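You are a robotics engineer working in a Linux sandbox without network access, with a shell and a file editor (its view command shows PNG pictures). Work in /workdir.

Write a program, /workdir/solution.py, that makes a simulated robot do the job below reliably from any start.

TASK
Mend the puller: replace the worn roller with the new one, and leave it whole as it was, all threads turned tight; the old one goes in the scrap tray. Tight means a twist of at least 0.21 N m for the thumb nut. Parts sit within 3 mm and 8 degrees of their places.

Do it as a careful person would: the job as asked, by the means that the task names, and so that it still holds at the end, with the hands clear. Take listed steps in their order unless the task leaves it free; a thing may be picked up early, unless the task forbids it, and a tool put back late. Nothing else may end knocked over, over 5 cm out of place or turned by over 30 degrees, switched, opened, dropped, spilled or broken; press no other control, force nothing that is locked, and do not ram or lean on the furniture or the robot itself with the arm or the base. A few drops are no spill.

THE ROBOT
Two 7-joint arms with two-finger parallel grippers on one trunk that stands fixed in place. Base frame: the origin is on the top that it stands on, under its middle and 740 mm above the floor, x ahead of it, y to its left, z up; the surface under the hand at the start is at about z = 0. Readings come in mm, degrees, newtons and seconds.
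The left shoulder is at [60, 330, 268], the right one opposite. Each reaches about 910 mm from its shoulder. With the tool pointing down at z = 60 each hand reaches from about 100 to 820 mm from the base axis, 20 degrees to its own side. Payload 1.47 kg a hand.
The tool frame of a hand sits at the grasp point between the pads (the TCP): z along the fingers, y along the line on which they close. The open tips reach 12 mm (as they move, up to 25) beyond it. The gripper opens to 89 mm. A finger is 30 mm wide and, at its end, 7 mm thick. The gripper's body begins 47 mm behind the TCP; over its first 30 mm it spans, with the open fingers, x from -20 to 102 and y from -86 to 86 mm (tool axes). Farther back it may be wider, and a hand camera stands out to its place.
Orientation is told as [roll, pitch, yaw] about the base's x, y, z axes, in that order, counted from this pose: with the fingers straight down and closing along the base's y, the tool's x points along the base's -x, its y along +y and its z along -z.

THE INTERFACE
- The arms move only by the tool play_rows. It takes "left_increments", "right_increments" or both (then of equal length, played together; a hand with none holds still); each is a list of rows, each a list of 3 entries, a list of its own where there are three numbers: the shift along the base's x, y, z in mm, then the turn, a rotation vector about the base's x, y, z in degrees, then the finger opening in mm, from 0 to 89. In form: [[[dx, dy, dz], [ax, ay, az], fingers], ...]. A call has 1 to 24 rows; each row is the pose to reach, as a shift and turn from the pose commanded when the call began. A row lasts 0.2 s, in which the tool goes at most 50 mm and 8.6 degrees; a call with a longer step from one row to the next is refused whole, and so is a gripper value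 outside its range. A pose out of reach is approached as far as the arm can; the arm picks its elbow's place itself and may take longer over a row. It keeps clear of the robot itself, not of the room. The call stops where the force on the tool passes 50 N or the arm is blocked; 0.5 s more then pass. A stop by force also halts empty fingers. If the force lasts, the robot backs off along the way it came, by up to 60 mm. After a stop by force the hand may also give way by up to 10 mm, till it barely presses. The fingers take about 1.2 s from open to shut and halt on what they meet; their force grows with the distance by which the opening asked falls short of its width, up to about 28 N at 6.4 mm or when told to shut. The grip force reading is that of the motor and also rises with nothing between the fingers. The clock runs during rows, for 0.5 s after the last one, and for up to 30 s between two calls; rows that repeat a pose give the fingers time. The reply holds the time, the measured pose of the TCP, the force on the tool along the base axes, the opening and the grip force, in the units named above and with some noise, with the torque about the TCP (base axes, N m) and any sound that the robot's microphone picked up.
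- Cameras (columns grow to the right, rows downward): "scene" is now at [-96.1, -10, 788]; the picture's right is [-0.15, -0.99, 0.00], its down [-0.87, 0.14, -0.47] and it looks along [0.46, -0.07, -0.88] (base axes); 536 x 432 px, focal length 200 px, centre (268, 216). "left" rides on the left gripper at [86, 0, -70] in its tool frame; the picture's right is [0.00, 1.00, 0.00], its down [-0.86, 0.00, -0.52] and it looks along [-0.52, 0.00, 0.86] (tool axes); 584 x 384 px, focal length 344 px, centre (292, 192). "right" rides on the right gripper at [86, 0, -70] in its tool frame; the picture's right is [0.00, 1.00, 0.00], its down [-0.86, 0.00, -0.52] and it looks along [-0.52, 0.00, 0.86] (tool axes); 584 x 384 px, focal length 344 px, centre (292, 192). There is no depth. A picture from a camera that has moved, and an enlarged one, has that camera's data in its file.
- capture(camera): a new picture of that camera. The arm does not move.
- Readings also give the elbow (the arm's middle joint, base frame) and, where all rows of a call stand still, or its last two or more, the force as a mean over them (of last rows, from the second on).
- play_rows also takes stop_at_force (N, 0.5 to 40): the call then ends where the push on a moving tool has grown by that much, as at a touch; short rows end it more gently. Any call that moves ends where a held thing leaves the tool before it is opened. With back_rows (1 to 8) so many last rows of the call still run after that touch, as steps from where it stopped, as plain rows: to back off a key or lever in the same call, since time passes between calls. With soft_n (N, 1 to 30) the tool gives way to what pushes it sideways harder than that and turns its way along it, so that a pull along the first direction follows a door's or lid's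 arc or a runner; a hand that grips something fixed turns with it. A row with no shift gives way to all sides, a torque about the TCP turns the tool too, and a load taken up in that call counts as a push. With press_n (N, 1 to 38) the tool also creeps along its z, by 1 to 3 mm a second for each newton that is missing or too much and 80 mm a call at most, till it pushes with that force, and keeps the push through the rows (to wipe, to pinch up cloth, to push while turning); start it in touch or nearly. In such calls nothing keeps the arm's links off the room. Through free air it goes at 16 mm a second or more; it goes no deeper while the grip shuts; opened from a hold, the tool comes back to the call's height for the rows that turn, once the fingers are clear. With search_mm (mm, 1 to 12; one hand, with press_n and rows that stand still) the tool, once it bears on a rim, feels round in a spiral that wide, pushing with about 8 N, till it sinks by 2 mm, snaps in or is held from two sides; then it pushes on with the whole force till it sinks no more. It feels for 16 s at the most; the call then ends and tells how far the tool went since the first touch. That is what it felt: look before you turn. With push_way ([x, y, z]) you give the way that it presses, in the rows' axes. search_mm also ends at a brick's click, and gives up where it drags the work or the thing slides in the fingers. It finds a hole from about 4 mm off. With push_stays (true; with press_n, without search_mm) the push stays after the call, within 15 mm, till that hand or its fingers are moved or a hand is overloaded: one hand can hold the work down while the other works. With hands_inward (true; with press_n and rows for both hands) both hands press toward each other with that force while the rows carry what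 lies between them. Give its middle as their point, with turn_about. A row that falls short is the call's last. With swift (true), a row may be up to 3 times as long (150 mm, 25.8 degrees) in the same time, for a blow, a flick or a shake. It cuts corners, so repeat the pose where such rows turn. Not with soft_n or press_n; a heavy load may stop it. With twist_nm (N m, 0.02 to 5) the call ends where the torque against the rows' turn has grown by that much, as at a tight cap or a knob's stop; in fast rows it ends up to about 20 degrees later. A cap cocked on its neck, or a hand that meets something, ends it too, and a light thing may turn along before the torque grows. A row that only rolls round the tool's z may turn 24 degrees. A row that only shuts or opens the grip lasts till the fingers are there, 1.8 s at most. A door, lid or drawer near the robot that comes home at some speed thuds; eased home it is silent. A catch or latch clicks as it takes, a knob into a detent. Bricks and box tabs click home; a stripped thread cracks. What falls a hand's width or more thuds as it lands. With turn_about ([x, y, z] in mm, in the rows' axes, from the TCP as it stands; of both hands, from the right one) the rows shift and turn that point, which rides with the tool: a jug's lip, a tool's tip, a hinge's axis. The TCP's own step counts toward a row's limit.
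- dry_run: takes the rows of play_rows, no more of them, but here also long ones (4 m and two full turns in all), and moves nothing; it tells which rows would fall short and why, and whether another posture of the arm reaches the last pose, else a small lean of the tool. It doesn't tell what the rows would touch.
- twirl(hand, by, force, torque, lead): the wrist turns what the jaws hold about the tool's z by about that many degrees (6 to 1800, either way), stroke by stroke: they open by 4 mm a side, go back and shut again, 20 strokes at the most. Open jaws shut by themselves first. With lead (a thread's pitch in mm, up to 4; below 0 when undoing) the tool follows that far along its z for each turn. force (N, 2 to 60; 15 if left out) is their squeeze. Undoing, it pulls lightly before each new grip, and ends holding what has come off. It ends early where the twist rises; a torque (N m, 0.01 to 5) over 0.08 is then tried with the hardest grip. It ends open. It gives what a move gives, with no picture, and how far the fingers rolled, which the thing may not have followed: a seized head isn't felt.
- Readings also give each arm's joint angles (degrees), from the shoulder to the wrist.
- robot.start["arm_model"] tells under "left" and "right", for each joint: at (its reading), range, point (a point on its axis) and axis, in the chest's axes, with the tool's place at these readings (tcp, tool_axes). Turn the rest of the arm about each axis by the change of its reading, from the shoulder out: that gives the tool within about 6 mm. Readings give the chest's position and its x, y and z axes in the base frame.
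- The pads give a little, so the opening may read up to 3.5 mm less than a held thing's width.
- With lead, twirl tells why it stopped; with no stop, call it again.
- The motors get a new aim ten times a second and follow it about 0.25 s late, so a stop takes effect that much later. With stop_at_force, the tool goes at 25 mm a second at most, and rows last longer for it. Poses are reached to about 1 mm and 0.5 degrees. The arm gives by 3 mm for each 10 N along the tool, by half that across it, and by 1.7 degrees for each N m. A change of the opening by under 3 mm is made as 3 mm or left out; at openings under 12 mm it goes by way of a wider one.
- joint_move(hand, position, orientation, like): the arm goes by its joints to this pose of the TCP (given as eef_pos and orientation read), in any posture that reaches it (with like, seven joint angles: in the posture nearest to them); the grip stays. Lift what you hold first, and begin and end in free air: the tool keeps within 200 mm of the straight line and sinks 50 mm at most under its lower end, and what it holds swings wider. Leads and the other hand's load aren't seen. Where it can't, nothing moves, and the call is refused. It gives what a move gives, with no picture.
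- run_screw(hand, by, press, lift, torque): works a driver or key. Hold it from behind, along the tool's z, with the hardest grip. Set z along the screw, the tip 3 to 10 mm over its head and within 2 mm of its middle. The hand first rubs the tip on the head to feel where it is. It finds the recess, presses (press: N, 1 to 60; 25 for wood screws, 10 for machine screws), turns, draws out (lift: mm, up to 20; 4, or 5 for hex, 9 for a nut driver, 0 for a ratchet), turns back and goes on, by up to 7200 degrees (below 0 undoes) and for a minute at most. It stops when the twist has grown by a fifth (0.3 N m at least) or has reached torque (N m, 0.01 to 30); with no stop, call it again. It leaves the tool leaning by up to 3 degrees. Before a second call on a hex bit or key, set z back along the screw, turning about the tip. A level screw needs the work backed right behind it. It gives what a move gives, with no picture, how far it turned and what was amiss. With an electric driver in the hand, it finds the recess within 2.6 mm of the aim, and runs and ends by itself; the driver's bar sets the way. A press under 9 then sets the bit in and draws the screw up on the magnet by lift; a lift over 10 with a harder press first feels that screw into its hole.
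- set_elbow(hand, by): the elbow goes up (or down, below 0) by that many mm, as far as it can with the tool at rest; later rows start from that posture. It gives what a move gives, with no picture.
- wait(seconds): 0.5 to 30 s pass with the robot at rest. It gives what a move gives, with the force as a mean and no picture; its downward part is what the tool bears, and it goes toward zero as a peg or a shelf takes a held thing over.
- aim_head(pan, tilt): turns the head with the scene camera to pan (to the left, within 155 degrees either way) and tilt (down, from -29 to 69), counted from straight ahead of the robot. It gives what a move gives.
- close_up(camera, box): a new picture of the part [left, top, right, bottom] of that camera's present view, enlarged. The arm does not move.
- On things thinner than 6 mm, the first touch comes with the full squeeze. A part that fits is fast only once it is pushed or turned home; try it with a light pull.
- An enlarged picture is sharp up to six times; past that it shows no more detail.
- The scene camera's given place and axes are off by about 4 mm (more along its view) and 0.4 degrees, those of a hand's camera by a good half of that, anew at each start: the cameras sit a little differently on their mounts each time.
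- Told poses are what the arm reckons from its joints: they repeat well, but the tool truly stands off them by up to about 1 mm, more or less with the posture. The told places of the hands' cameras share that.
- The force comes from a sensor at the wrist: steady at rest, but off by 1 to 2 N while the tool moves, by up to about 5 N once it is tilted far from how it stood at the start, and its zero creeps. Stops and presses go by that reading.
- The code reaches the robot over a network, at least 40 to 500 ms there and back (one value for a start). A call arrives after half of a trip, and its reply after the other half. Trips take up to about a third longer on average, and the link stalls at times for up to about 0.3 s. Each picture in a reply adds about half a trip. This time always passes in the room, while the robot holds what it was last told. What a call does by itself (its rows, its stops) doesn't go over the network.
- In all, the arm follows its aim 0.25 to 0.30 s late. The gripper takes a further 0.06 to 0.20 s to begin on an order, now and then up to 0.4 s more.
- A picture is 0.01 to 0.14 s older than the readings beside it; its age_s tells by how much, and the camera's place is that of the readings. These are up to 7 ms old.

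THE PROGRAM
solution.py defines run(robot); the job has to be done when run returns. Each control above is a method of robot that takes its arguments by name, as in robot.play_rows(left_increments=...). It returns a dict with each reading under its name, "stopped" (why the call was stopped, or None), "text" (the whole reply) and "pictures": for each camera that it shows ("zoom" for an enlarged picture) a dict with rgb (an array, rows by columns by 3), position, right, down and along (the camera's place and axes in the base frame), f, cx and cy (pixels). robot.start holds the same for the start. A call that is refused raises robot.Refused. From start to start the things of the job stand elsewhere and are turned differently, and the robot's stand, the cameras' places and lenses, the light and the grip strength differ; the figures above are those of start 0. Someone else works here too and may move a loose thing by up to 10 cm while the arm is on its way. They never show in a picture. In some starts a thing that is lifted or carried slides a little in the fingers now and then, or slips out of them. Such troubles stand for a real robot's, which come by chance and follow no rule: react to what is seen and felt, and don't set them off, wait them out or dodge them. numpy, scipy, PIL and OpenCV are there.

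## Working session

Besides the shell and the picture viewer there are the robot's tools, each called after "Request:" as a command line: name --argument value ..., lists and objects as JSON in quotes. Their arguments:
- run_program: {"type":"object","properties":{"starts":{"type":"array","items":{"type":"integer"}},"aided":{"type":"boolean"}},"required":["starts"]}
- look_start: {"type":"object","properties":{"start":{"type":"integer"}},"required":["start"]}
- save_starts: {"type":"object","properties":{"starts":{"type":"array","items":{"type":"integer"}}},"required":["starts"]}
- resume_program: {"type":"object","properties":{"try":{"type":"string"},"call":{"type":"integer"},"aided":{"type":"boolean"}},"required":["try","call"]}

Start 0 reads:
t: 0.0
left_eef_pos: [382.1, 86.2, 336.9]
left_orientation: [0.0, 0.0, 0.0]
left_contact_force: [0.0, 0.0, 0.0]
left_moment: [0.0, -0.01, 0.0]
left_grip_width: 88.8
left_gripper_force: 0.0
left_joint angles: [37.3, -14.5, -0.1, 114.2, 0.0, 80.3, -142.8]
left_elbow: [42.1, 344.1, 565.1]
right_eef_pos: [357.0, -161.0, 376.3]
right_orientation: [-0.1, 0.0, 0.1]
right_contact_force: [-0.1, 0.0, 0.0]
right_moment: [0.0, -0.01, 0.0]
right_grip_width: 88.8
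right_gripper_force: 0.0
right_joint angles: [64.4, -29.0, -25.0, 116.7, -11.9, 90.1, -137.8]
right_elbow: [36.9, -429.9, 546.9]
chest position: [-0.2, -0.0, 268.2]
chest axes: [[1.0, 0.0, 0.0], [0.0, 1.0, 0.0], [0.0, 0.0, 1.0]]
head pan, tilt: [-8.9, 62.1]
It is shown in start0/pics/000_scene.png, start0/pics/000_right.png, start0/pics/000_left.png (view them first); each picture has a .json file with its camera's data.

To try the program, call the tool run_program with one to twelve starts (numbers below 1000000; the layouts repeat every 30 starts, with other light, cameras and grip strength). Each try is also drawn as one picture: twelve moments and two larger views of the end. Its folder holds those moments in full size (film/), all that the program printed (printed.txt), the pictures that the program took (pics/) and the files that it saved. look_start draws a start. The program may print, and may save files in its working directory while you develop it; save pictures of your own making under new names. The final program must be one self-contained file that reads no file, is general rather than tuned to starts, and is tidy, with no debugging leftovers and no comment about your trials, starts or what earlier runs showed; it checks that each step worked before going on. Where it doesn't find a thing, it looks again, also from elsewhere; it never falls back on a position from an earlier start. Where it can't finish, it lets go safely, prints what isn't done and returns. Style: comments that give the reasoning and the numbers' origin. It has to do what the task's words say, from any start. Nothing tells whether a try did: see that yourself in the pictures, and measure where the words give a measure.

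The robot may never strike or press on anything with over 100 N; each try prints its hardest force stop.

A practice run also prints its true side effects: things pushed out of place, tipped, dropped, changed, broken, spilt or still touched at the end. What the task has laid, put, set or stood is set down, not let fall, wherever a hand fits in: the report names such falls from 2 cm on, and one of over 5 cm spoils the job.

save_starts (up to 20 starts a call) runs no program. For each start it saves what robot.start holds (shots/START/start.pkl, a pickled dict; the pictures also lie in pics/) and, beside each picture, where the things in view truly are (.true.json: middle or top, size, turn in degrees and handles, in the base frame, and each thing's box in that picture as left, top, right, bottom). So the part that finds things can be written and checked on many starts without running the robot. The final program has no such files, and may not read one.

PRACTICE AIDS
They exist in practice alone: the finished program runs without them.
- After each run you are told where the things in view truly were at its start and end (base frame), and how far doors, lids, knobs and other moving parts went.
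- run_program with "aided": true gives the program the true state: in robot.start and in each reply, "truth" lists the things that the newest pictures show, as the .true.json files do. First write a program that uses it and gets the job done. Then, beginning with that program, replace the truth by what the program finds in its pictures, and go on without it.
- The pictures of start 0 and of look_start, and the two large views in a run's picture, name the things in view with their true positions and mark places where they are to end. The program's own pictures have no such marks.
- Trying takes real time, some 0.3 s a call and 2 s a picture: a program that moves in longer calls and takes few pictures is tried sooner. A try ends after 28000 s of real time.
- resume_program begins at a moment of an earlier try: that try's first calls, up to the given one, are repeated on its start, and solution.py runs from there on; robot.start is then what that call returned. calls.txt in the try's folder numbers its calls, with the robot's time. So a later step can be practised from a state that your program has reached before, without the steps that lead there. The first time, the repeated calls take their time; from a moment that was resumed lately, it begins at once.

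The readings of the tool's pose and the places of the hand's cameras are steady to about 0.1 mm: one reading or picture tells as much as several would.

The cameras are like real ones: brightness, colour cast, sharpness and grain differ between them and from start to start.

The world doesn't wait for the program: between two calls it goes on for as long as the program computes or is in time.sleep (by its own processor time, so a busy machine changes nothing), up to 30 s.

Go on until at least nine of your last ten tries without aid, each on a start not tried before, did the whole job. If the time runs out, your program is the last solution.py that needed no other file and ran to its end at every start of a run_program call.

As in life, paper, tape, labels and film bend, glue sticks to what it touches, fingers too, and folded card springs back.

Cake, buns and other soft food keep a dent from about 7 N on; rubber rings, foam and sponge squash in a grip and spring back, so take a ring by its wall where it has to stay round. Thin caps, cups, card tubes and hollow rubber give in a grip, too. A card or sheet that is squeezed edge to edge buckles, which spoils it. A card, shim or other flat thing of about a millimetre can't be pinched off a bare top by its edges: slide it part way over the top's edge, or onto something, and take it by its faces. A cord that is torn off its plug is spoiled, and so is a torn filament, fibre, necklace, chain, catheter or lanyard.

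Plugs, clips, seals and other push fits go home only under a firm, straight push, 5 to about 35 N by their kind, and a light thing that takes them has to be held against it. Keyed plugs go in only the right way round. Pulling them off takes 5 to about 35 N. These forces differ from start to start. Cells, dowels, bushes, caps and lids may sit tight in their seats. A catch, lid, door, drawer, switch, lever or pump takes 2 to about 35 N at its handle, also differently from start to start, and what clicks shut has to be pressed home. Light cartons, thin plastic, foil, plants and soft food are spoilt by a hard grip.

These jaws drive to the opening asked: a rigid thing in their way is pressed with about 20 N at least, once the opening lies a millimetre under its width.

```bash
cd /workdir; ls -laR . | head -50; cat start0/pics/*.json
```

```text
.:
total 16
drwxr-xr-x  4 agent agent 4096 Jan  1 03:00 .
drwxr-xr-x 22 root  root  4096 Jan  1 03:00 ..
drwxr-xr-x  2 agent agent 4096 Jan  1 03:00 pics
drwxr-xr-x  3 agent agent 4096 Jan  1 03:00 start0

./pics:
total 8
drwxr-xr-x 2 agent agent 4096 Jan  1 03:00 .
drwxr-xr-x 4 agent agent 4096 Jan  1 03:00 ..

./start0:
total 12
drwxr-xr-x 3 agent agent 4096 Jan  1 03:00 .
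drwxr-xr-x 4 agent agent 4096 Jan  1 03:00 ..
drwxr-xr-x 2 agent agent 4096 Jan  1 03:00 pics

./start0/pics:
total 940
drwxr-xr-x 2 agent agent   4096 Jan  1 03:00 .
drwxr-xr-x 3 agent agent   4096 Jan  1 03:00 ..
-rw-r--r-- 1 agent agent    192 Jan  1  1970 000_left.json
-rw-r--r-- 1 agent agent 297856 Jan  1  1970 000_left.png
-rw-r--r-- 1 agent agent    194 Jan  1  1970 000_right.json
-rw-r--r-- 1 agent agent 264426 Jan  1  1970 000_right.png
-rw-r--r-- 1 agent agent    195 Jan  1  1970 000_scene.json
-rw-r--r-- 1 agent agent 376531 Jan  1  1970 000_scene.png
{"position": [296.4, 84.9, 407.1], "right": [-0.0003, 1.0, -0.0002], "down": [0.8564, 0.0004, 0.5163], "along": [0.5164, 0.0001, -0.8564], "f": 343.7, "cx": 292.0, "cy": 192.0, "age_s": 0.036}{"position": [270.8, -160.4, 446.8], "right": [-0.002, 1.0, -0.0036], "down": [0.8561, 0.0035, 0.5167], "along": [0.5167, -0.0021, -0.8561], "f": 343.7, "cx": 292.0, "cy": 192.0, "age_s": 0.048}{"position": [-96.1, -10.0, 788.0], "right": [-0.1541, -0.9881, 0.0], "down": [-0.8736, 0.1362, -0.4672], "along": [0.4616, -0.072, -0.8841], "f": 199.7, "cx": 268.0, "cy": 216.0, "age_s": 0.042}
```

View /workdir/start0/pics/000_scene.png

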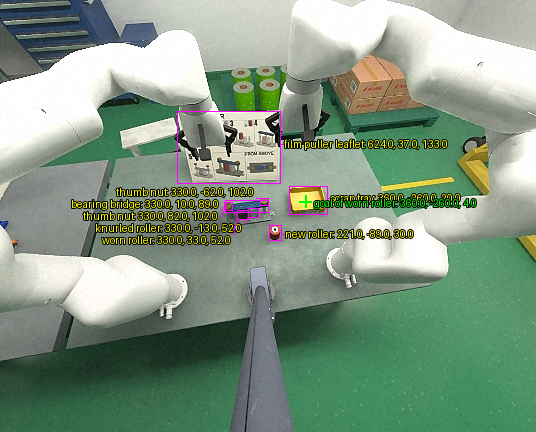

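View /workdir/start0/pics/000_right.png

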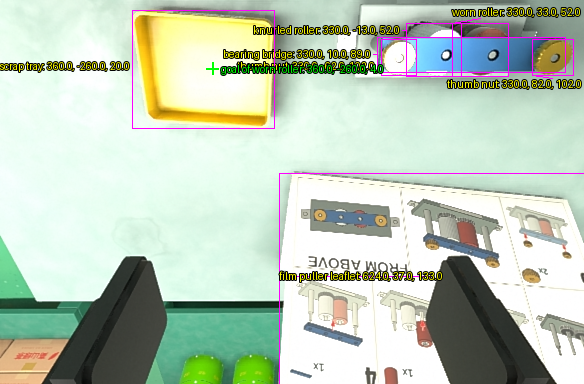

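View /workdir/start0/pics/000_left.png

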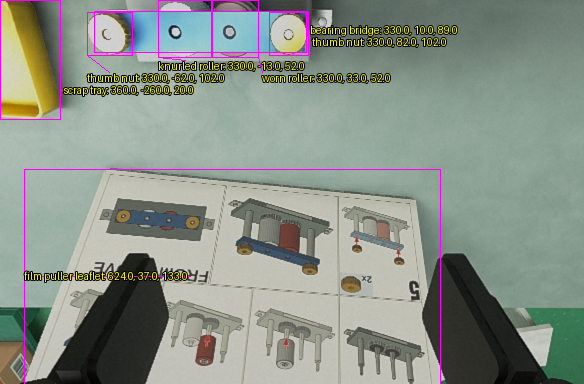

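Request:
save_starts --starts '[0,1,2,3,4,5,6,7,8,9,10,11,12,13,14,15,16,17,18,19]'

```text
shots/0: start.pkl, pics/000_scene.true.json, pics/000_right.true.json, pics/000_left.true.json
shots/1: start.pkl, pics/000_scene.true.json, pics/000_right.true.json, pics/000_left.true.json
shots/2: start.pkl, pics/000_scene.true.json, pics/000_right.true.json, pics/000_left.true.json
shots/3: start.pkl, pics/000_scene.true.json, pics/000_right.true.json, pics/000_left.true.json
shots/4: start.pkl, pics/000_scene.true.json, pics/000_right.true.json, pics/000_left.true.json
shots/5: start.pkl, pics/000_scene.true.json, pics/000_right.true.json, pics/000_left.true.json
shots/6: start.pkl, pics/000_scene.true.json, pics/000_right.true.json, pics/000_left.true.json
shots/7: start.pkl, pics/000_scene.true.json, pics/000_right.true.json, pics/000_left.true.json
shots/8: start.pkl, pics/000_scene.true.json, pics/000_right.true.json, pics/000_left.true.json
shots/9: start.pkl, pics/000_scene.true.json, pics/000_right.true.json, pics/000_left.true.json
shots/10: start.pkl, pics/000_scene.true.json, pics/000_right.true.json, pics/000_left.true.json
shots/11: start.pkl, pics/000_scene.true.json, pics/000_right.true.json, pics/000_left.true.json
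shots/12: start.pkl, pics/000_scene.true.json, pics/000_right.true.json, pics/000_left.true.json
shots/13: start.pkl, pics/000_scene.true.json, pics/000_right.true.json, pics/000_left.true.json
shots/14: start.pkl, pics/000_scene.true.json, pics/000_right.true.json, pics/000_left.true.json
shots/15: start.pkl, pics/000_scene.true.json, pics/000_right.true.json, pics/000_left.true.json
shots/16: start.pkl, pics/000_scene.true.json, pics/000_right.true.json, pics/000_left.true.json
shots/17: start.pkl, pics/000_scene.true.json, pics/000_right.true.json, pics/000_left.true.json
shots/18: start.pkl, pics/000_scene.true.json, pics/000_right.true.json, pics/000_left.true.json
shots/19: start.pkl, pics/000_scene.true.json, pics/000_right.true.json, pics/000_left.true.json
```

Request:
save_starts --starts '[20,21,22,23,24,25,26,27,28,29]'

```text
shots/20: start.pkl, pics/000_scene.true.json, pics/000_right.true.json, pics/000_left.true.json
shots/21: start.pkl, pics/000_scene.true.json, pics/000_right.true.json, pics/000_left.true.json
shots/22: start.pkl, pics/000_scene.true.json, pics/000_right.true.json, pics/000_left.true.json
shots/23: start.pkl, pics/000_scene.true.json, pics/000_right.true.json, pics/000_left.true.json
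shots/24: start.pkl, pics/000_scene.true.json, pics/000_right.true.json, pics/000_left.true.json
shots/25: start.pkl, pics/000_scene.true.json, pics/000_right.true.json, pics/000_left.true.json
shots/26: start.pkl, pics/000_scene.true.json, pics/000_right.true.json, pics/000_left.true.json
shots/27: start.pkl, pics/000_scene.true.json, pics/000_right.true.json, pics/000_left.true.json
shots/28: start.pkl, pics/000_scene.true.json, pics/000_right.true.json, pics/000_left.true.json
shots/29: start.pkl, pics/000_scene.true.json, pics/000_right.true.json, pics/000_left.true.json
```

```bash
cd /workdir; ls -R shots/0; cat shots/0/pics/000_scene.true.json; echo; python3 -c "
import pickle
s=pickle.load(open('shots/0/start.pkl','rb'))
for k,v in s.items():
    if k=='pictures':
        for c,p in v.items(): print(c,{a:(b if a!='rgb' else b.shape) for a,b in p.items()})
    else: print(k,repr(v))
"; nproc; free -g; python3 -V; pip list 2>/dev/null
```

```text
shots/0:
pics
start.pkl

shots/0/pics:
000_left.json
000_left.png
000_left.true.json
000_right.json
000_right.png
000_right.true.json
000_scene.json
000_scene.png
000_scene.true.json
{"time_s": 0.0, "things": [{"name": "knurled roller", "centre": [330.0, -13.0, 52.0], "size": [44.0, 43.0, 60.0], "yaw": -90.0, "tilt": 0, "foot_top_z": [22.0, 82.0], "box": [248, 208, 258, 217]}, {"name": "new roller", "centre": [221.0, -89.0, 30.0], "size": [44.0, 43.0, 60.0], "yaw": -5.0, "tilt": 0, "foot_top_z": [0.0, 60.0], "box": [269, 225, 281, 240]}, {"name": "bearing bridge", "centre": [330.0, 10.0, 89.0], "size": [172.0, 30.0, 10.0], "yaw": -90.0, "tilt": 0, "foot_top_z": [84.0, 94.0], "box": [225, 200, 268, 212]}, {"name": "thumb nut", "centre": [330.0, 82.0, 102.0], "size": [30.0, 30.0, 16.0], "yaw": -90.0, "tilt": 0, "foot_top_z":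 [94.0, 110.0], "box": [224, 202, 232, 210]}, {"name": "thumb nut", "centre": [330.0, -62.0, 102.0], "size": [30.0, 30.0, 16.0], "yaw": -90.0, "tilt": 0, "foot_top_z": [94.0, 110.0], "box": [260, 198, 268, 205]}, {"name": "worn roller", "centre": [330.0, 33.0, 52.0], "size": [44.0, 43.0, 60.0], "yaw": -90.0, "tilt": 0, "foot_top_z": [22.0, 82.0], "box": [237, 210, 248, 219]}, {"name": "scrap tray", "top": [360.0, -260.0, 4.0], "size": [144.0, 114.0], "yaw": -94.0}, {"name": "film puller leaflet", "centre": [624.0, 37.0, 133.0], "size": [420.0, 193.0, 265.0], "yaw": -96.0, "tilt": 0, "foot_top_z": [0.0, 265.0], "box": [177, 111, 280, 183]}, {"name": "scrap tray", "centre": [360.0, -260.0, 20.0], "size": [150.0, 120.0, 40.0], "yaw": -94.0, "tilt": 0, "foot_top_z": [0.0, 40.0], "box": [289, 186, 327, 214]}]}
stopped None
text 't: 0.0\nleft_eef_pos: [382.1, 86.2, 336.9]\nleft_orientation: [0.0, 0.0, 0.0]\nleft_contact_force: [0.0, 0.0, 0.0]\nleft_moment: [0.0, -0.01, 0.0]\nleft_grip_width: 88.8\nleft_gripper_force: 0.0\nleft_joint angles: [37.3, -14.5, -0.1, 114.2, 0.0, 80.3, -142.8]\nleft_elbow: [42.1, 344.1, 565.1]\nright_eef_pos: [357.0, -161.0, 376.3]\nright_orientation: [-0.1, 0.0, 0.1]\nright_contact_force: [-0.1, 0.0, 0.0]\nright_moment: [0.0, -0.01, 0.0]\nright_grip_width: 88.8\nright_gripper_force: 0.0\nright_joint angles: [64.4, -29.0, -25.0, 116.7, -11.9, 90.1, -137.8]\nright_elbow: [36.9, -429.9, 546.9]\nchest position: [-0.2, -0.0, 268.2]\nchest axes: [[1.0, 0.0, 0.0], [0.0, 1.0, 0.0], [0.0, 0.0, 1.0]]\nhead pan, tilt: [-8.9, 62.1]'
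t 0.0
left_eef_pos [382.1, 86.2, 336.9]
left_orientation [0.0, 0.0, 0.0]
left_contact_force [0.0, 0.0, 0.0]
left_moment [0.0, -0.01, 0.0]
left_grip_width 88.8
left_gripper_force 0.0
left_joint angles [37.3, -14.5, -0.1, 114.2, 0.0, 80.3, -142.8]
left_elbow [42.1, 344.1, 565.1]
right_eef_pos [357.0, -161.0, 376.3]
right_orientation [-0.1, 0.0, 0.1]
right_contact_force [-0.1, 0.0, 0.0]
right_moment [0.0, -0.01, 0.0]
right_grip_width 88.8
right_gripper_force 0.0
right_joint angles [64.4, -29.0, -25.0, 116.7, -11.9, 90.1, -137.8]
right_elbow [36.9, -429.9, 546.9]
chest position [-0.2, -0.0, 268.2]
chest axes [[1.0, 0.0, 0.0], [0.0, 1.0, 0.0], [0.0, 0.0, 1.0]]
head pan, tilt [-8.9, 62.1]
scene {'position': array([-96.1, -10. , 788. ]), 'right': array([-0.1541, -0.9881,  0.    ]), 'down': array([-0.8736,  0.1362, -0.4672]), 'along': array([ 0.4616, -0.072 , -0.8841]), 'f': 199.7, 'cx': 268.0, 'cy': 216.0, 'age_s': 0.042, 'rgb': (432, 536, 3)}
right {'position': array([ 270.8, -160.4,  446.8]), 'right': array([-0.002 ,  1.    , -0.0036]), 'down': array([0.8561, 0.0035, 0.5167]), 'along': array([ 0.5167, -0.0021, -0.8561]), 'f': 343.7, 'cx': 292.0, 'cy': 192.0, 'age_s': 0.048, 'rgb': (384, 584, 3)}
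left {'position': array([296.4,  84.9, 407.1]), 'right': array([-3.e-04,  1.e+00, -2.e-04]), 'down': array([8.564e-01, 4.000e-04, 5.163e-01]), 'along': array([ 5.164e-01,  1.000e-04, -8.564e-01]), 'f': 343.7, 'cx': 292.0, 'cy': 192.0, 'age_s': 0.036, 'rgb': (384, 584, 3)}
arm_model {'left': {'at': [37.3, -14.52, -0.13, 114.19, -0.04, 80.35, -142.83], 'range': [[-175.0, 175.0], [-116.0, 118.0], [-175.0, 175.0], [-3.0, 181.0], [-175.0, 175.0], [-95.0, 178.0], [-175.0, 175.0]], 'point': [[60.0, 330.0, 0.0], [60.0, 330.0, 0.0], [1.6, 374.5, 283.7], [42.1, 343.8, 296.8], [321.5, 131.9, 315.7], [321.5, 131.9, 315.7], [382.0, 86.0, 218.7]], 'axis': [[0.0, 0.0, -1.0], [0.606, 0.7954, 0.0], [0.1994, -0.1519, -0.9681], [0.6043, 0.7967, -0.0006], [-0.7854, 0.5958, 0.168], [0.6044, 0.7967, 0.0002], [0.0002, -0.0004, 1.0]], 'slides': [False, False, False, False, False, False, False], 'tcp': [382.0, 86.1, 68.9], 'tool_axes': [[-1.0, 0.0004, 0.0002], [0.0004, 1.0, 0.0004], [-0.0002, 0.0004, -1.0]]}, 'right': {'at': [64.43, -29.01, -24.96, 116.68, -11.93, 90.1, -137.78], 'range': [[-175.0, 175.0], [-116.0, 118.0], [-175.0, 175.0], [-3.0, 181.0], [-175.0, 175.0], [-95.0, 178.0], [-175.0, 175.0]], 'point': [[60.0, -330.0, 0.0], [60.0, -330.0, 0.0], [-1.3, -458.2, 256.3], [36.6, -430.2, 279.4], [300.7, -211.5, 355.3], [300.7, -211.5, 355.3], [356.9, -160.7, 258.2]], 'axis': [[0.0, 0.0, 1.0], [-0.9021, 0.4316, 0.0], [-0.2093, -0.4375, 0.8745], [-0.6585, 0.7242, 0.2047], [0.7399, 0.6727, 0.0002], [-0.6727, 0.7399, -0.002], [0.0002, -0.0026, -1.0]], 'slides': [False, False, False, False, False, False, False], 'tcp': [357.0, -161.0, 108.4], 'tool_axes': [[-1.0, -0.001, -0.0002], [-0.001, 1.0, -0.0026], [0.0002, -0.0026, -1.0]]}}
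2
               total        used        free      shared  buff/cache   available
Mem:               3           0           3           0           0           3
Swap:              0           0           0
Python 3.13.15
```

```bash
cd /workdir; cat > tools_list.py <<'E'
import json,pickle
for i in range(30):
    s=pickle.load(open(f'shots/{i}/start.pkl','rb'))
    th={}
    for c in ('scene','left','right'):
        for t in json.load(open(f'shots/{i}/pics/000_{c}.true.json'))['things']:
            if 'centre' in t: th[(t['name'],tuple(t['centre']))]=t
    print(i,s['left_eef_pos'],s['right_eef_pos'],s['head pan, tilt'],s['chest position'], s['pictures']['scene']['position'],s['pictures']['scene']['f'],s['pictures']['left']['f'],s['pictures']['right']['f'])
    for k,t in sorted(th.items()): print('    ',t['name'],t['centre'],t['size'],t['yaw'],t['tilt'])
E
python3 tools_list.py
```

```text
0 [382.1, 86.2, 336.9] [357.0, -161.0, 376.3] [-8.9, 62.1] [-0.2, -0.0, 268.2] [-96.1 -10.  788. ] 199.7 343.7 343.7
     bearing bridge [330.0, 10.0, 89.0] [172.0, 30.0, 10.0] -90.0 0
     film puller leaflet [624.0, 37.0, 133.0] [420.0, 193.0, 265.0] -96.0 0
     knurled roller [330.0, -13.0, 52.0] [44.0, 43.0, 60.0] -90.0 0
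     new roller [221.0, -89.0, 30.0] [44.0, 43.0, 60.0] -5.0 0
     scrap tray [360.0, -260.0, 20.0] [150.0, 120.0, 40.0] -94.0 0
     thumb nut [330.0, -62.0, 102.0] [30.0, 30.0, 16.0] -90.0 0
     thumb nut [330.0, 82.0, 102.0] [30.0, 30.0, 16.0] -90.0 0
     worn roller [330.0, 33.0, 52.0] [44.0, 43.0, 60.0] -90.0 0
1 [414.9, 204.4, 296.0] [367.3, -134.9, 354.0] [-2.2, 59.2] [-0.1, -0.1, 268.0] [-91.8  -2.6 791.5] 247.2 343.7 343.7
     bearing bridge [330.0, 10.0, 89.0] [172.0, 30.0, 10.0] -90.0 0
     film puller leaflet [617.0, -67.0, 133.0] [420.0, 193.0, 265.0] -99.0 0
     knurled roller [330.0, -13.0, 52.0] [44.0, 43.0, 60.0] -90.0 0
     new roller [417.0, 193.0, 30.0] [44.0, 43.0, 60.0] -138.0 0
     scrap tray [360.0, -260.0, 20.0] [150.0, 120.0, 40.0] -94.0 0
     thumb nut [330.0, -62.0, 102.0] [30.0, 30.0, 16.0] -90.0 0
     thumb nut [330.0, 82.0, 102.0] [30.0, 30.0, 16.0] -90.0 0
     worn roller [330.0, 33.0, 52.0] [44.0, 43.0, 60.0] -90.0 0
2 [334.5, 320.8, 378.3] [317.4, -42.7, 392.8] [-3.7, 66.2] [0.1, -0.0, 268.0] [-100.4   -3.8  783.7] 272.2 343.7 343.7
     bearing bridge [330.0, 110.0, 89.0] [172.0, 30.0, 10.0] -90.0 0
     film puller leaflet [574.0, -11.0, 133.0] [420.0, 193.0, 265.0] -87.0 0
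     knurled roller [330.0, 87.0, 52.0] [44.0, 43.0, 60.0] -90.0 0
     new roller [129.0, 198.0, 30.0] [44.0, 43.0, 60.0] 114.0 0
     scrap tray [360.0, -160.0, 20.0] [150.0, 120.0, 40.0] -94.0 0
     thumb nut [330.0, 38.0, 102.0] [30.0, 30.0, 16.0] -90.0 0
     thumb nut [330.0, 182.0, 102.0] [30.0, 30.0, 16.0] -90.0 0
     worn roller [330.0, 133.0, 52.0] [44.0, 43.0, 60.0] -90.0 0
3 [365.4, 383.5, 356.0] [319.3, 30.6, 381.3] [-7.4, 67.4] [0.0, -0.1, 267.9] [-102.    -7.5  781.7] 237.9 343.7 343.7
     bearing bridge [180.0, 110.0, 89.0] [172.0, 30.0, 10.0] -90.0 0
     film puller leaflet [482.0, -9.0, 133.0] [420.0, 193.0, 265.0] -84.0 0
     knurled roller [180.0, 87.0, 52.0] [44.0, 43.0, 60.0] -90.0 0
     new roller [75.0, 83.0, 30.0] [44.0, 43.0, 60.0] -113.0 0
     scrap tray [210.0, -160.0, 20.0] [150.0, 120.0, 40.0] -94.0 0
     thumb nut [180.0, 38.0, 102.0] [30.0, 30.0, 16.0] -90.0 0
     thumb nut [180.0, 182.0, 102.0] [30.0, 30.0, 16.0] -90.0 0
     worn roller [180.0, 133.0, 52.0] [44.0, 43.0, 60.0] -90.0 0
4 [367.7, 349.1, 307.2] [390.7, 29.7, 365.2] [4.0, 65.5] [0.0, -0.1, 267.9] [-99.5   4.3 784.4] 216.5 343.7 343.7
     bearing bridge [230.0, 110.0, 89.0] [172.0, 30.0, 10.0] -90.0 0
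     film puller leaflet [546.0, 137.0, 133.0] [420.0, 193.0, 265.0] -86.0 0
     knurled roller [230.0, 87.0, 52.0] [44.0, 43.0, 60.0] -90.0 0
     new roller [238.0, 278.0, 30.0] [44.0, 43.0, 60.0] 167.0 0
     scrap tray [260.0, -160.0, 20.0] [150.0, 120.0, 40.0] -94.0 0
     thumb nut [230.0, 38.0, 102.0] [30.0, 30.0, 16.0] -90.0 0
     thumb nut [230.0, 182.0, 102.0] [30.0, 30.0, 16.0] -90.0 0
     worn roller [230.0, 133.0, 52.0] [44.0, 43.0, 60.0] -90.0 0
5 [376.7, 106.9, 384.7] [406.7, -221.0, 331.1] [-9.8, 66.1] [0.0, 0.0, 268.0] [-101.1  -10.2  783.7] 234.7 343.7 343.7
     bearing bridge [280.0, 10.0, 89.0] [172.0, 30.0, 10.0] -90.0 0
     film puller leaflet [523.0, 17.0, 133.0] [420.0, 193.0, 265.0] -81.0 0
     knurled roller [280.0, -13.0, 52.0] [44.0, 43.0, 60.0] -90.0 0
     new roller [147.0, -3.0, 30.0] [44.0, 43.0, 60.0] -35.0 0
     scrap tray [310.0, -260.0, 20.0] [150.0, 120.0, 40.0] -94.0 0
     thumb nut [280.0, -62.0, 102.0] [30.0, 30.0, 16.0] -90.0 0
     thumb nut [280.0, 82.0, 102.0] [30.0, 30.0, 16.0] -90.0 0
     worn roller [280.0, 33.0, 52.0] [44.0, 43.0, 60.0] -90.0 0
6 [377.3, 105.1, 320.6] [360.4, -153.3, 341.1] [-9.5, 63.2] [-0.0, 0.0, 268.0] [-97.4 -10.5 786.8] 273.3 343.7 343.7
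     bearing bridge [230.0, 10.0, 89.0] [172.0, 30.0, 10.0] -90.0 0
     film puller leaflet [555.0, -30.0, 133.0] [420.0, 193.0, 265.0] -90.0 0
     knurled roller [230.0, -13.0, 52.0] [44.0, 43.0, 60.0] -90.0 0
     new roller [346.0, 89.0, 30.0] [44.0, 43.0, 60.0] -91.0 0
     scrap tray [260.0, -260.0, 20.0] [150.0, 120.0, 40.0] -94.0 0
     thumb nut [230.0, -62.0, 102.0] [30.0, 30.0, 16.0] -90.0 0
     thumb nut [230.0, 82.0, 102.0] [30.0, 30.0, 16.0] -90.0 0
     worn roller [230.0, 33.0, 52.0] [44.0, 43.0, 60.0] -90.0 0
7 [414.2, 207.8, 294.2] [382.2, -86.2, 293.8] [-10.3, 66.7] [0.1, 0.0, 268.2] [-102.   -10.6  783.1] 263.6 343.7 343.7
     bearing bridge [230.0, 60.0, 89.0] [172.0, 30.0, 10.0] -90.0 0
     film puller leaflet [497.0, -73.0, 133.0] [420.0, 193.0, 265.0] -80.0 0
     knurled roller [230.0, 37.0, 52.0] [44.0, 43.0, 60.0] -90.0 0
     new roller [119.0, 133.0, 30.0] [44.0, 43.0, 60.0] -68.0 0
     scrap tray [260.0, -210.0, 20.0] [150.0, 120.0, 40.0] -94.0 0
     thumb nut [230.0, -12.0, 102.0] [30.0, 30.0, 16.0] -90.0 0
     thumb nut [230.0, 132.0, 102.0] [30.0, 30.0, 16.0] -90.0 0
     worn roller [230.0, 83.0, 52.0] [44.0, 43.0, 60.0] -90.0 0
8 [403.3, 227.7, 328.7] [383.4, -80.8, 389.4] [-0.6, 63.6] [-0.0, 0.2, 268.0] [-9.700e+01 -6.000e-01  7.864e+02] 261.1 343.7 343.7
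     bearing bridge [280.0, 60.0, 89.0] [172.0, 30.0, 10.0] -90.0 0
     film puller leaflet [579.0, -42.0, 133.0] [420.0, 193.0, 265.0] -91.0 0
     knurled roller [280.0, 37.0, 52.0] [44.0, 43.0, 60.0] -90.0 0
     new roller [233.0, 251.0, 30.0] [44.0, 43.0, 60.0] 120.0 0
     scrap tray [310.0, -210.0, 20.0] [150.0, 120.0, 40.0] -94.0 0
     thumb nut [280.0, -12.0, 102.0] [30.0, 30.0, 16.0] -90.0 0
     thumb nut [280.0, 132.0, 102.0] [30.0, 30.0, 16.0] -90.0 0
     worn roller [280.0, 83.0, 52.0] [44.0, 43.0, 60.0] -90.0 0
9 [417.0, 200.0, 289.7] [424.8, -184.0, 289.8] [3.5, 63.4] [0.0, 0.1, 267.9] [-96.9   3.9 786.6] 214.7 343.7 343.7
     bearing bridge [280.0, 10.0, 89.0] [172.0, 30.0, 10.0] -90.0 0
     film puller leaflet [507.0, 53.0, 133.0] [420.0, 193.0, 265.0] -95.0 0
     knurled roller [280.0, -13.0, 52.0] [44.0, 43.0, 60.0] -90.0 0
     new roller [222.0, 196.0, 30.0] [44.0, 43.0, 60.0] 32.0 0
     scrap tray [310.0, -260.0, 20.0] [150.0, 120.0, 40.0] -94.0 0
     thumb nut [280.0, -62.0, 102.0] [30.0, 30.0, 16.0] -90.0 0
     thumb nut [280.0, 82.0, 102.0] [30.0, 30.0, 16.0] -90.0 0
     worn roller [280.0, 33.0, 52.0] [44.0, 43.0, 60.0] -90.0 0
10 [319.1, 28.1, 380.8] [347.5, -404.0, 371.5] [-17.5, 65.5] [-0.1, -0.0, 267.9] [-102.2  -18.2  784.3] 262.3 343.7 343.7
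     bearing bridge [280.0, -90.0, 89.0] [172.0, 30.0, 10.0] -90.0 0
     film puller leaflet [545.0, -56.0, 133.0] [420.0, 193.0, 265.0] -74.0 0
     knurled roller [280.0, -113.0, 52.0] [44.0, 43.0, 60.0] -90.0 0
     new roller [138.0, 65.0, 30.0] [44.0, 43.0, 60.0] 122.0 0
     scrap tray [310.0, -360.0, 20.0] [150.0, 120.0, 40.0] -94.0 0
     thumb nut [280.0, -162.0, 102.0] [30.0, 30.0, 16.0] -90.0 0
     thumb nut [280.0, -18.0, 102.0] [30.0, 30.0, 16.0] -90.0 0
     worn roller [280.0, -67.0, 52.0] [44.0, 43.0, 60.0] -90.0 0
11 [393.7, 243.2, 320.3] [317.0, -48.9, 368.5] [8.5, 64.5] [-0.1, -0.0, 268.1] [-98.8   9.1 785.4] 246.5 343.7 343.7
     bearing bridge [230.0, 60.0, 89.0] [172.0, 30.0, 10.0] -90.0 0
     film puller leaflet [524.0, 141.0, 133.0] [420.0, 193.0, 265.0] -80.0 0
     knurled roller [230.0, 37.0, 52.0] [44.0, 43.0, 60.0] -90.0 0
     new roller [276.0, 317.0, 30.0] [44.0, 43.0, 60.0] -110.0 0
     scrap tray [260.0, -210.0, 20.0] [150.0, 120.0, 40.0] -94.0 0
     thumb nut [230.0, -12.0, 102.0] [30.0, 30.0, 16.0] -90.0 0
     thumb nut [230.0, 132.0, 102.0] [30.0, 30.0, 16.0] -90.0 0
     worn roller [230.0, 83.0, 52.0] [44.0, 43.0, 60.0] -90.0 0
12 [386.0, 65.3, 314.9] [364.2, -285.7, 344.1] [-23.8, 46.0] [-0.1, 0.0, 268.1] [-85.5 -32.7 808.6] 215.2 343.7 343.7
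     bearing bridge [330.0, -40.0, 89.0] [172.0, 30.0, 10.0] -90.0 0
     film puller leaflet [650.0, 32.0, 133.0] [420.0, 193.0, 265.0] -90.0 0
     knurled roller [330.0, -63.0, 52.0] [44.0, 43.0, 60.0] -90.0 0
     new roller [435.0, -41.0, 30.0] [44.0, 43.0, 60.0] -122.0 0
     scrap tray [360.0, -310.0, 20.0] [150.0, 120.0, 40.0] -94.0 0
     thumb nut [330.0, -112.0, 102.0] [30.0, 30.0, 16.0] -90.0 0
     thumb nut [330.0, 32.0, 102.0] [30.0, 30.0, 16.0] -90.0 0
     worn roller [330.0, -17.0, 52.0] [44.0, 43.0, 60.0] -90.0 0
13 [386.6, 61.0, 322.1] [388.6, -251.2, 330.9] [-17.4, 59.5] [0.0, -0.0, 268.0] [-95.2 -20.2 791.1] 237.9 343.7 343.7
     bearing bridge [330.0, -40.0, 89.0] [172.0, 30.0, 10.0] -90.0 0
     film puller leaflet [620.0, -5.0, 133.0] [420.0, 193.0, 265.0] -81.0 0
     knurled roller [330.0, -63.0, 52.0] [44.0, 43.0, 60.0] -90.0 0
     new roller [380.0, 119.0, 30.0] [44.0, 43.0, 60.0] 108.0 0
     scrap tray [360.0, -310.0, 20.0] [150.0, 120.0, 40.0] -94.0 0
     thumb nut [330.0, -112.0, 102.0] [30.0, 30.0, 16.0] -90.0 0
     thumb nut [330.0, 32.0, 102.0] [30.0, 30.0, 16.0] -90.0 0
     worn roller [330.0, -17.0, 52.0] [44.0, 43.0, 60.0] -90.0 0
14 [372.3, 121.9, 330.9] [420.9, -193.0, 302.1] [-13.1, 66.5] [0.0, 0.0, 268.1] [-102.2  -13.4  783.3] 237.7 343.7 343.7
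     bearing bridge [280.0, 10.0, 89.0] [172.0, 30.0, 10.0] -90.0 0
     film puller leaflet [598.0, -72.0, 133.0] [420.0, 193.0, 265.0] -91.0 0
     knurled roller [280.0, -13.0, 52.0] [44.0, 43.0, 60.0] -90.0 0
     new roller [142.0, 114.0, 30.0] [44.0, 43.0, 60.0] -132.0 0
     scrap tray [310.0, -260.0, 20.0] [150.0, 120.0, 40.0] -94.0 0
     thumb nut [280.0, -62.0, 102.0] [30.0, 30.0, 16.0] -90.0 0
     thumb nut [280.0, 82.0, 102.0] [30.0, 30.0, 16.0] -90.0 0
     worn roller [280.0, 33.0, 52.0] [44.0, 43.0, 60.0] -90.0 0
15 [355.5, 164.0, 372.4] [371.5, -123.5, 378.4] [1.1, 68.2] [0.1, -0.1, 268.0] [-102.9    1.1  781.6] 203.8 343.7 343.7
     bearing bridge [230.0, 60.0, 89.0] [172.0, 30.0, 10.0] -90.0 0
     film puller leaflet [513.0, 18.0, 133.0] [420.0, 193.0, 265.0] -99.0 0
     knurled roller [230.0, 37.0, 52.0] [44.0, 43.0, 60.0] -90.0 0
     new roller [119.0, 32.0, 30.0] [44.0, 43.0, 60.0] 168.0 0
     scrap tray [260.0, -210.0, 20.0] [150.0, 120.0, 40.0] -94.0 0
     thumb nut [230.0, -12.0, 102.0] [30.0, 30.0, 16.0] -90.0 0
     thumb nut [230.0, 132.0, 102.0] [30.0, 30.0, 16.0] -90.0 0
     worn roller [230.0, 83.0, 52.0] [44.0, 43.0, 60.0] -90.0 0
16 [362.0, 287.4, 319.7] [462.7, -25.9, 314.5] [-4.3, 66.7] [0.1, -0.0, 268.1] [-101.1   -4.5  783.1] 203.3 343.7 343.7
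     bearing bridge [280.0, 110.0, 89.0] [172.0, 30.0, 10.0] -90.0 0
     film puller leaflet [533.0, 168.0, 133.0] [420.0, 193.0, 265.0] -109.0 0
     knurled roller [280.0, 87.0, 52.0] [44.0, 43.0, 60.0] -90.0 0
     new roller [154.0, 236.0, 30.0] [44.0, 43.0, 60.0] -115.0 0
     scrap tray [310.0, -160.0, 20.0] [150.0, 120.0, 40.0] -94.0 0
     thumb nut [280.0, 38.0, 102.0] [30.0, 30.0, 16.0] -90.0 0
     thumb nut [280.0, 182.0, 102.0] [30.0, 30.0, 16.0] -90.0 0
     worn roller [280.0, 133.0, 52.0] [44.0, 43.0, 60.0] -90.0 0
17 [337.0, 199.5, 354.2] [383.3, -79.5, 390.0] [7.9, 63.7] [-0.0, 0.0, 268.0] [-97.7   8.7 786.4] 248.6 343.7 343.7
     bearing bridge [280.0, 60.0, 89.0] [172.0, 30.0, 10.0] -90.0 0
     film puller leaflet [593.0, 32.0, 133.0] [420.0, 193.0, 265.0] -92.0 0
     knurled roller [280.0, 37.0, 52.0] [44.0, 43.0, 60.0] -90.0 0
     new roller [178.0, 235.0, 30.0] [44.0, 43.0, 60.0] -61.0 0
     scrap tray [310.0, -210.0, 20.0] [150.0, 120.0, 40.0] -94.0 0
     thumb nut [280.0, -12.0, 102.0] [30.0, 30.0, 16.0] -90.0 0
     thumb nut [280.0, 132.0, 102.0] [30.0, 30.0, 16.0] -90.0 0
     worn roller [280.0, 83.0, 52.0] [44.0, 43.0, 60.0] -90.0 0
18 [368.2, 132.4, 386.0] [417.8, -198.2, 306.9] [-4.0, 64.5] [-0.1, -0.1, 268.1] [-98.3  -4.3 785.4] 265.3 343.7 343.7
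     bearing bridge [230.0, 10.0, 89.0] [172.0, 30.0, 10.0] -90.0 0
     film puller leaflet [503.0, 117.0, 133.0] [420.0, 193.0, 265.0] -104.0 0
     knurled roller [230.0, -13.0, 52.0] [44.0, 43.0, 60.0] -90.0 0
     new roller [237.0, 185.0, 30.0] [44.0, 43.0, 60.0] 34.0 0
     scrap tray [260.0, -260.0, 20.0] [150.0, 120.0, 40.0] -94.0 0
     thumb nut [230.0, -62.0, 102.0] [30.0, 30.0, 16.0] -90.0 0
     thumb nut [230.0, 82.0, 102.0] [30.0, 30.0, 16.0] -90.0 0
     worn roller [230.0, 33.0, 52.0] [44.0, 43.0, 60.0] -90.0 0
19 [336.1, 201.3, 381.3] [381.6, -88.4, 343.1] [-6.9, 65.8] [0.1, 0.0, 268.1] [-100.2   -7.2  784. ] 261.1 343.7 343.7
     bearing bridge [280.0, 60.0, 89.0] [172.0, 30.0, 10.0] -90.0 0
     film puller leaflet [548.0, 19.0, 133.0] [420.0, 193.0, 265.0] -73.0 0
     knurled roller [280.0, 37.0, 52.0] [44.0, 43.0, 60.0] -90.0 0
     new roller [160.0, 118.0, 30.0] [44.0, 43.0, 60.0] 18.0 0
     scrap tray [310.0, -210.0, 20.0] [150.0, 120.0, 40.0] -94.0 0
     thumb nut [280.0, -12.0, 102.0] [30.0, 30.0, 16.0] -90.0 0
     thumb nut [280.0, 132.0, 102.0] [30.0, 30.0, 16.0] -90.0 0
     worn roller [280.0, 83.0, 52.0] [44.0, 43.0, 60.0] -90.0 0
20 [378.7, 265.7, 312.6] [434.5, -160.0, 295.3] [-10.5, 64.0] [0.0, -0.1, 268.1] [-98.6 -11.3 785.9] 216.4 343.7 343.7
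     bearing bridge [330.0, 60.0, 89.0] [172.0, 30.0, 10.0] -90.0 0
     film puller leaflet [627.0, 38.0, 133.0] [420.0, 193.0, 265.0] -83.0 0
     knurled roller [330.0, 37.0, 52.0] [44.0, 43.0, 60.0] -90.0 0
     new roller [180.0, 148.0, 30.0] [44.0, 43.0, 60.0] 28.0 0
     scrap tray [360.0, -210.0, 20.0] [150.0, 120.0, 40.0] -94.0 0
     thumb nut [330.0, -12.0, 102.0] [30.0, 30.0, 16.0] -90.0 0
     thumb nut [330.0, 132.0, 102.0] [30.0, 30.0, 16.0] -90.0 0
     worn roller [330.0, 83.0, 52.0] [44.0, 43.0, 60.0] -90.0 0
21 [322.1, 223.0, 383.1] [502.8, -47.3, 338.8] [-5.0, 62.8] [-0.0, -0.1, 267.9] [-96.2  -5.6 787.3] 206.5 343.7 343.7
     bearing bridge [330.0, 110.0, 89.0] [172.0, 30.0, 10.0] -90.0 0
     film puller leaflet [604.0, 50.0, 133.0] [420.0, 193.0, 265.0] -73.0 0
     knurled roller [330.0, 87.0, 52.0] [44.0, 43.0, 60.0] -90.0 0
     new roller [255.0, 229.0, 30.0] [44.0, 43.0, 60.0] -33.0 0
     scrap tray [360.0, -160.0, 20.0] [150.0, 120.0, 40.0] -94.0 0
     thumb nut [330.0, 38.0, 102.0] [30.0, 30.0, 16.0] -90.0 0
     thumb nut [330.0, 182.0, 102.0] [30.0, 30.0, 16.0] -90.0 0
     worn roller [330.0, 133.0, 52.0] [44.0, 43.0, 60.0] -90.0 0
22 [420.8, 193.1, 314.3] [366.8, -137.2, 306.4] [-6.6, 62.9] [-0.2, -0.2, 268.0] [-96.1  -7.4 786.1] 249.4 343.7 343.7
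     bearing bridge [280.0, 10.0, 89.0] [172.0, 30.0, 10.0] -90.0 0
     film puller leaflet [483.0, 62.0, 133.0] [420.0, 193.0, 265.0] -96.0 0
     knurled roller [280.0, -13.0, 52.0] [44.0, 43.0, 60.0] -90.0 0
     new roller [276.0, 210.0, 30.0] [44.0, 43.0, 60.0] -101.0 0
     scrap tray [310.0, -260.0, 20.0] [150.0, 120.0, 40.0] -94.0 0
     thumb nut [280.0, -62.0, 102.0] [30.0, 30.0, 16.0] -90.0 0
     thumb nut [280.0, 82.0, 102.0] [30.0, 30.0, 16.0] -90.0 0
     worn roller [280.0, 33.0, 52.0] [44.0, 43.0, 60.0] -90.0 0
23 [339.6, 195.3, 368.3] [377.4, -104.1, 327.8] [-2.0, 60.8] [0.1, 0.1, 267.9] [-93.7  -2.2 789.5] 209.2 343.7 343.7
     bearing bridge [330.0, 60.0, 89.0] [172.0, 30.0, 10.0] -90.0 0
     film puller leaflet [633.0, -10.0, 133.0] [420.0, 193.0, 265.0] -93.0 0
     knurled roller [330.0, 37.0, 52.0] [44.0, 43.0, 60.0] -90.0 0
     new roller [325.0, 265.0, 30.0] [44.0, 43.0, 60.0] -120.0 0
     scrap tray [360.0, -210.0, 20.0] [150.0, 120.0, 40.0] -94.0 0
     thumb nut [330.0, -12.0, 102.0] [30.0, 30.0, 16.0] -90.0 0
     thumb nut [330.0, 132.0, 102.0] [30.0, 30.0, 16.0] -90.0 0
     worn roller [330.0, 83.0, 52.0] [44.0, 43.0, 60.0] -90.0 0
24 [386.1, 66.5, 352.8] [328.6, -214.1, 356.2] [-8.1, 60.5] [-0.0, 0.1, 268.1] [-94.   -9.5 789.9] 253.9 343.7 343.7
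     bearing bridge [280.0, -40.0, 89.0] [172.0, 30.0, 10.0] -90.0 0
     film puller leaflet [541.0, 11.0, 133.0] [420.0, 193.0, 265.0] -86.0 0
     knurled roller [280.0, -63.0, 52.0] [44.0, 43.0, 60.0] -90.0 0
     new roller [234.0, 140.0, 30.0] [44.0, 43.0, 60.0] 26.0 0
     scrap tray [310.0, -310.0, 20.0] [150.0, 120.0, 40.0] -94.0 0
     thumb nut [280.0, -112.0, 102.0] [30.0, 30.0, 16.0] -90.0 0
     thumb nut [280.0, 32.0, 102.0] [30.0, 30.0, 16.0] -90.0 0
     worn roller [280.0, -17.0, 52.0] [44.0, 43.0, 60.0] -90.0 0
25 [359.7, 154.9, 330.5] [373.1, -121.4, 314.2] [-6.7, 63.1] [0.1, 0.2, 268.2] [-96.9  -7.4 786.9] 277.6 343.7 343.7
     bearing bridge [330.0, 10.0, 89.0] [172.0, 30.0, 10.0] -90.0 0
     film puller leaflet [493.0, 113.0, 133.0] [420.0, 193.0, 265.0] -85.0 0
     knurled roller [330.0, -13.0, 52.0] [44.0, 43.0, 60.0] -90.0 0
     new roller [213.0, 221.0, 30.0] [44.0, 43.0, 60.0] 155.0 0
     scrap tray [360.0, -260.0, 20.0] [150.0, 120.0, 40.0] -94.0 0
     thumb nut [330.0, -62.0, 102.0] [30.0, 30.0, 16.0] -90.0 0
     thumb nut [330.0, 82.0, 102.0] [30.0, 30.0, 16.0] -90.0 0
     worn roller [330.0, 33.0, 52.0] [44.0, 43.0, 60.0] -90.0 0
26 [336.8, 200.0, 359.9] [371.6, -122.9, 319.3] [-5.2, 60.8] [-0.0, -0.1, 267.9] [-94.   -6.  789.5] 278.3 343.7 343.7
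     bearing bridge [330.0, 60.0, 89.0] [172.0, 30.0, 10.0] -90.0 0
     film puller leaflet [629.0, -65.0, 133.0] [420.0, 193.0, 265.0] -88.0 0
     knurled roller [330.0, 37.0, 52.0] [44.0, 43.0, 60.0] -90.0 0
     new roller [237.0, 207.0, 30.0] [44.0, 43.0, 60.0] -43.0 0
     scrap tray [360.0, -210.0, 20.0] [150.0, 120.0, 40.0] -94.0 0
     thumb nut [330.0, -12.0, 102.0] [30.0, 30.0, 16.0] -90.0 0
     thumb nut [330.0, 132.0, 102.0] [30.0, 30.0, 16.0] -90.0 0
     worn roller [330.0, 83.0, 52.0] [44.0, 43.0, 60.0] -90.0 0
27 [444.7, 128.3, 292.3] [359.9, -153.1, 387.5] [-5.4, 62.3] [0.0, 0.1, 267.7] [-95.8  -6.1 787.8] 200.8 343.7 343.7
     bearing bridge [330.0, 10.0, 89.0] [172.0, 30.0, 10.0] -90.0 0
     film puller leaflet [539.0, 77.0, 133.0] [420.0, 193.0, 265.0] -74.0 0
     knurled roller [330.0, -13.0, 52.0] [44.0, 43.0, 60.0] -90.0 0
     new roller [230.0, 68.0, 30.0] [44.0, 43.0, 60.0] -116.0 0
     scrap tray [360.0, -260.0, 20.0] [150.0, 120.0, 40.0] -94.0 0
     thumb nut [330.0, -62.0, 102.0] [30.0, 30.0, 16.0] -90.0 0
     thumb nut [330.0, 82.0, 102.0] [30.0, 30.0, 16.0] -90.0 0
     worn roller [330.0, 33.0, 52.0] [44.0, 43.0, 60.0] -90.0 0
28 [365.8, 138.3, 386.7] [359.5, -156.8, 316.6] [-2.3, 61.4] [0.2, -0.1, 267.9] [-94.4  -2.6 788.9] 250.0 343.7 343.7
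     bearing bridge [280.0, 10.0, 89.0] [172.0, 30.0, 10.0] -90.0 0
     film puller leaflet [551.0, -45.0, 133.0] [420.0, 193.0, 265.0] -73.0 0
     knurled roller [280.0, -13.0, 52.0] [44.0, 43.0, 60.0] -90.0 0
     new roller [345.0, 281.0, 30.0] [44.0, 43.0, 60.0] -57.0 0
     scrap tray [310.0, -260.0, 20.0] [150.0, 120.0, 40.0] -94.0 0
     thumb nut [280.0, -62.0, 102.0] [30.0, 30.0, 16.0] -90.0 0
     thumb nut [280.0, 82.0, 102.0] [30.0, 30.0, 16.0] -90.0 0
     worn roller [280.0, 33.0, 52.0] [44.0, 43.0, 60.0] -90.0 0
29 [367.6, 132.8, 375.6] [411.1, -212.8, 322.4] [-9.1, 67.9] [-0.0, 0.1, 268.1] [-103.2   -9.2  781.9] 246.5 343.7 343.7
     bearing bridge [230.0, 10.0, 89.0] [172.0, 30.0, 10.0] -90.0 0
     film puller leaflet [509.0, 6.0, 133.0] [420.0, 193.0, 265.0] -105.0 0
     knurled roller [230.0, -13.0, 52.0] [44.0, 43.0, 60.0] -90.0 0
     new roller [122.0, 80.0, 30.0] [44.0, 43.0, 60.0] 156.0 0
     scrap tray [260.0, -260.0, 20.0] [150.0, 120.0, 40.0] -94.0 0
     thumb nut [230.0, -62.0, 102.0] [30.0, 30.0, 16.0] -90.0 0
     thumb nut [230.0, 82.0, 102.0] [30.0, 30.0, 16.0] -90.0 0
     worn roller [230.0, 33.0, 52.0] [44.0, 43.0, 60.0] -90.0 0
```

```bash
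cd /workdir; mkdir -p view; cat > mont.py <<'E'
import sys,cv2,numpy as np
def mont(files,cols,out,scale=1.0):
    ims=[cv2.imread(f) for f in files]
    h=max(i.shape[0] for i in ims); w=max(i.shape[1] for i in ims)
    rows=(len(ims)+cols-1)//cols
    M=np.zeros((rows*h,cols*w,3),np.uint8)
    for k,i in enumerate(ims):
        M[(k//cols)*h:(k//cols)*h+i.shape[0],(k%cols)*w:(k%cols)*w+i.shape[1]]=i
    if scale!=1: M=cv2.resize(M,None,fx=scale,fy=scale,interpolation=cv2.INTER_AREA if scale<1 else cv2.INTER_CUBIC)
    cv2.imwrite(out,M)
if __name__=='__main__':
    mont(sys.argv[4:],int(sys.argv[1]),sys.argv[3],float(sys.argv[2]))
E
python3 mont.py 3 1 view/a.png shots/{1,2,3,4,5,6,7,10,12}/pics/000_scene.png
```

```text
(no output)
```

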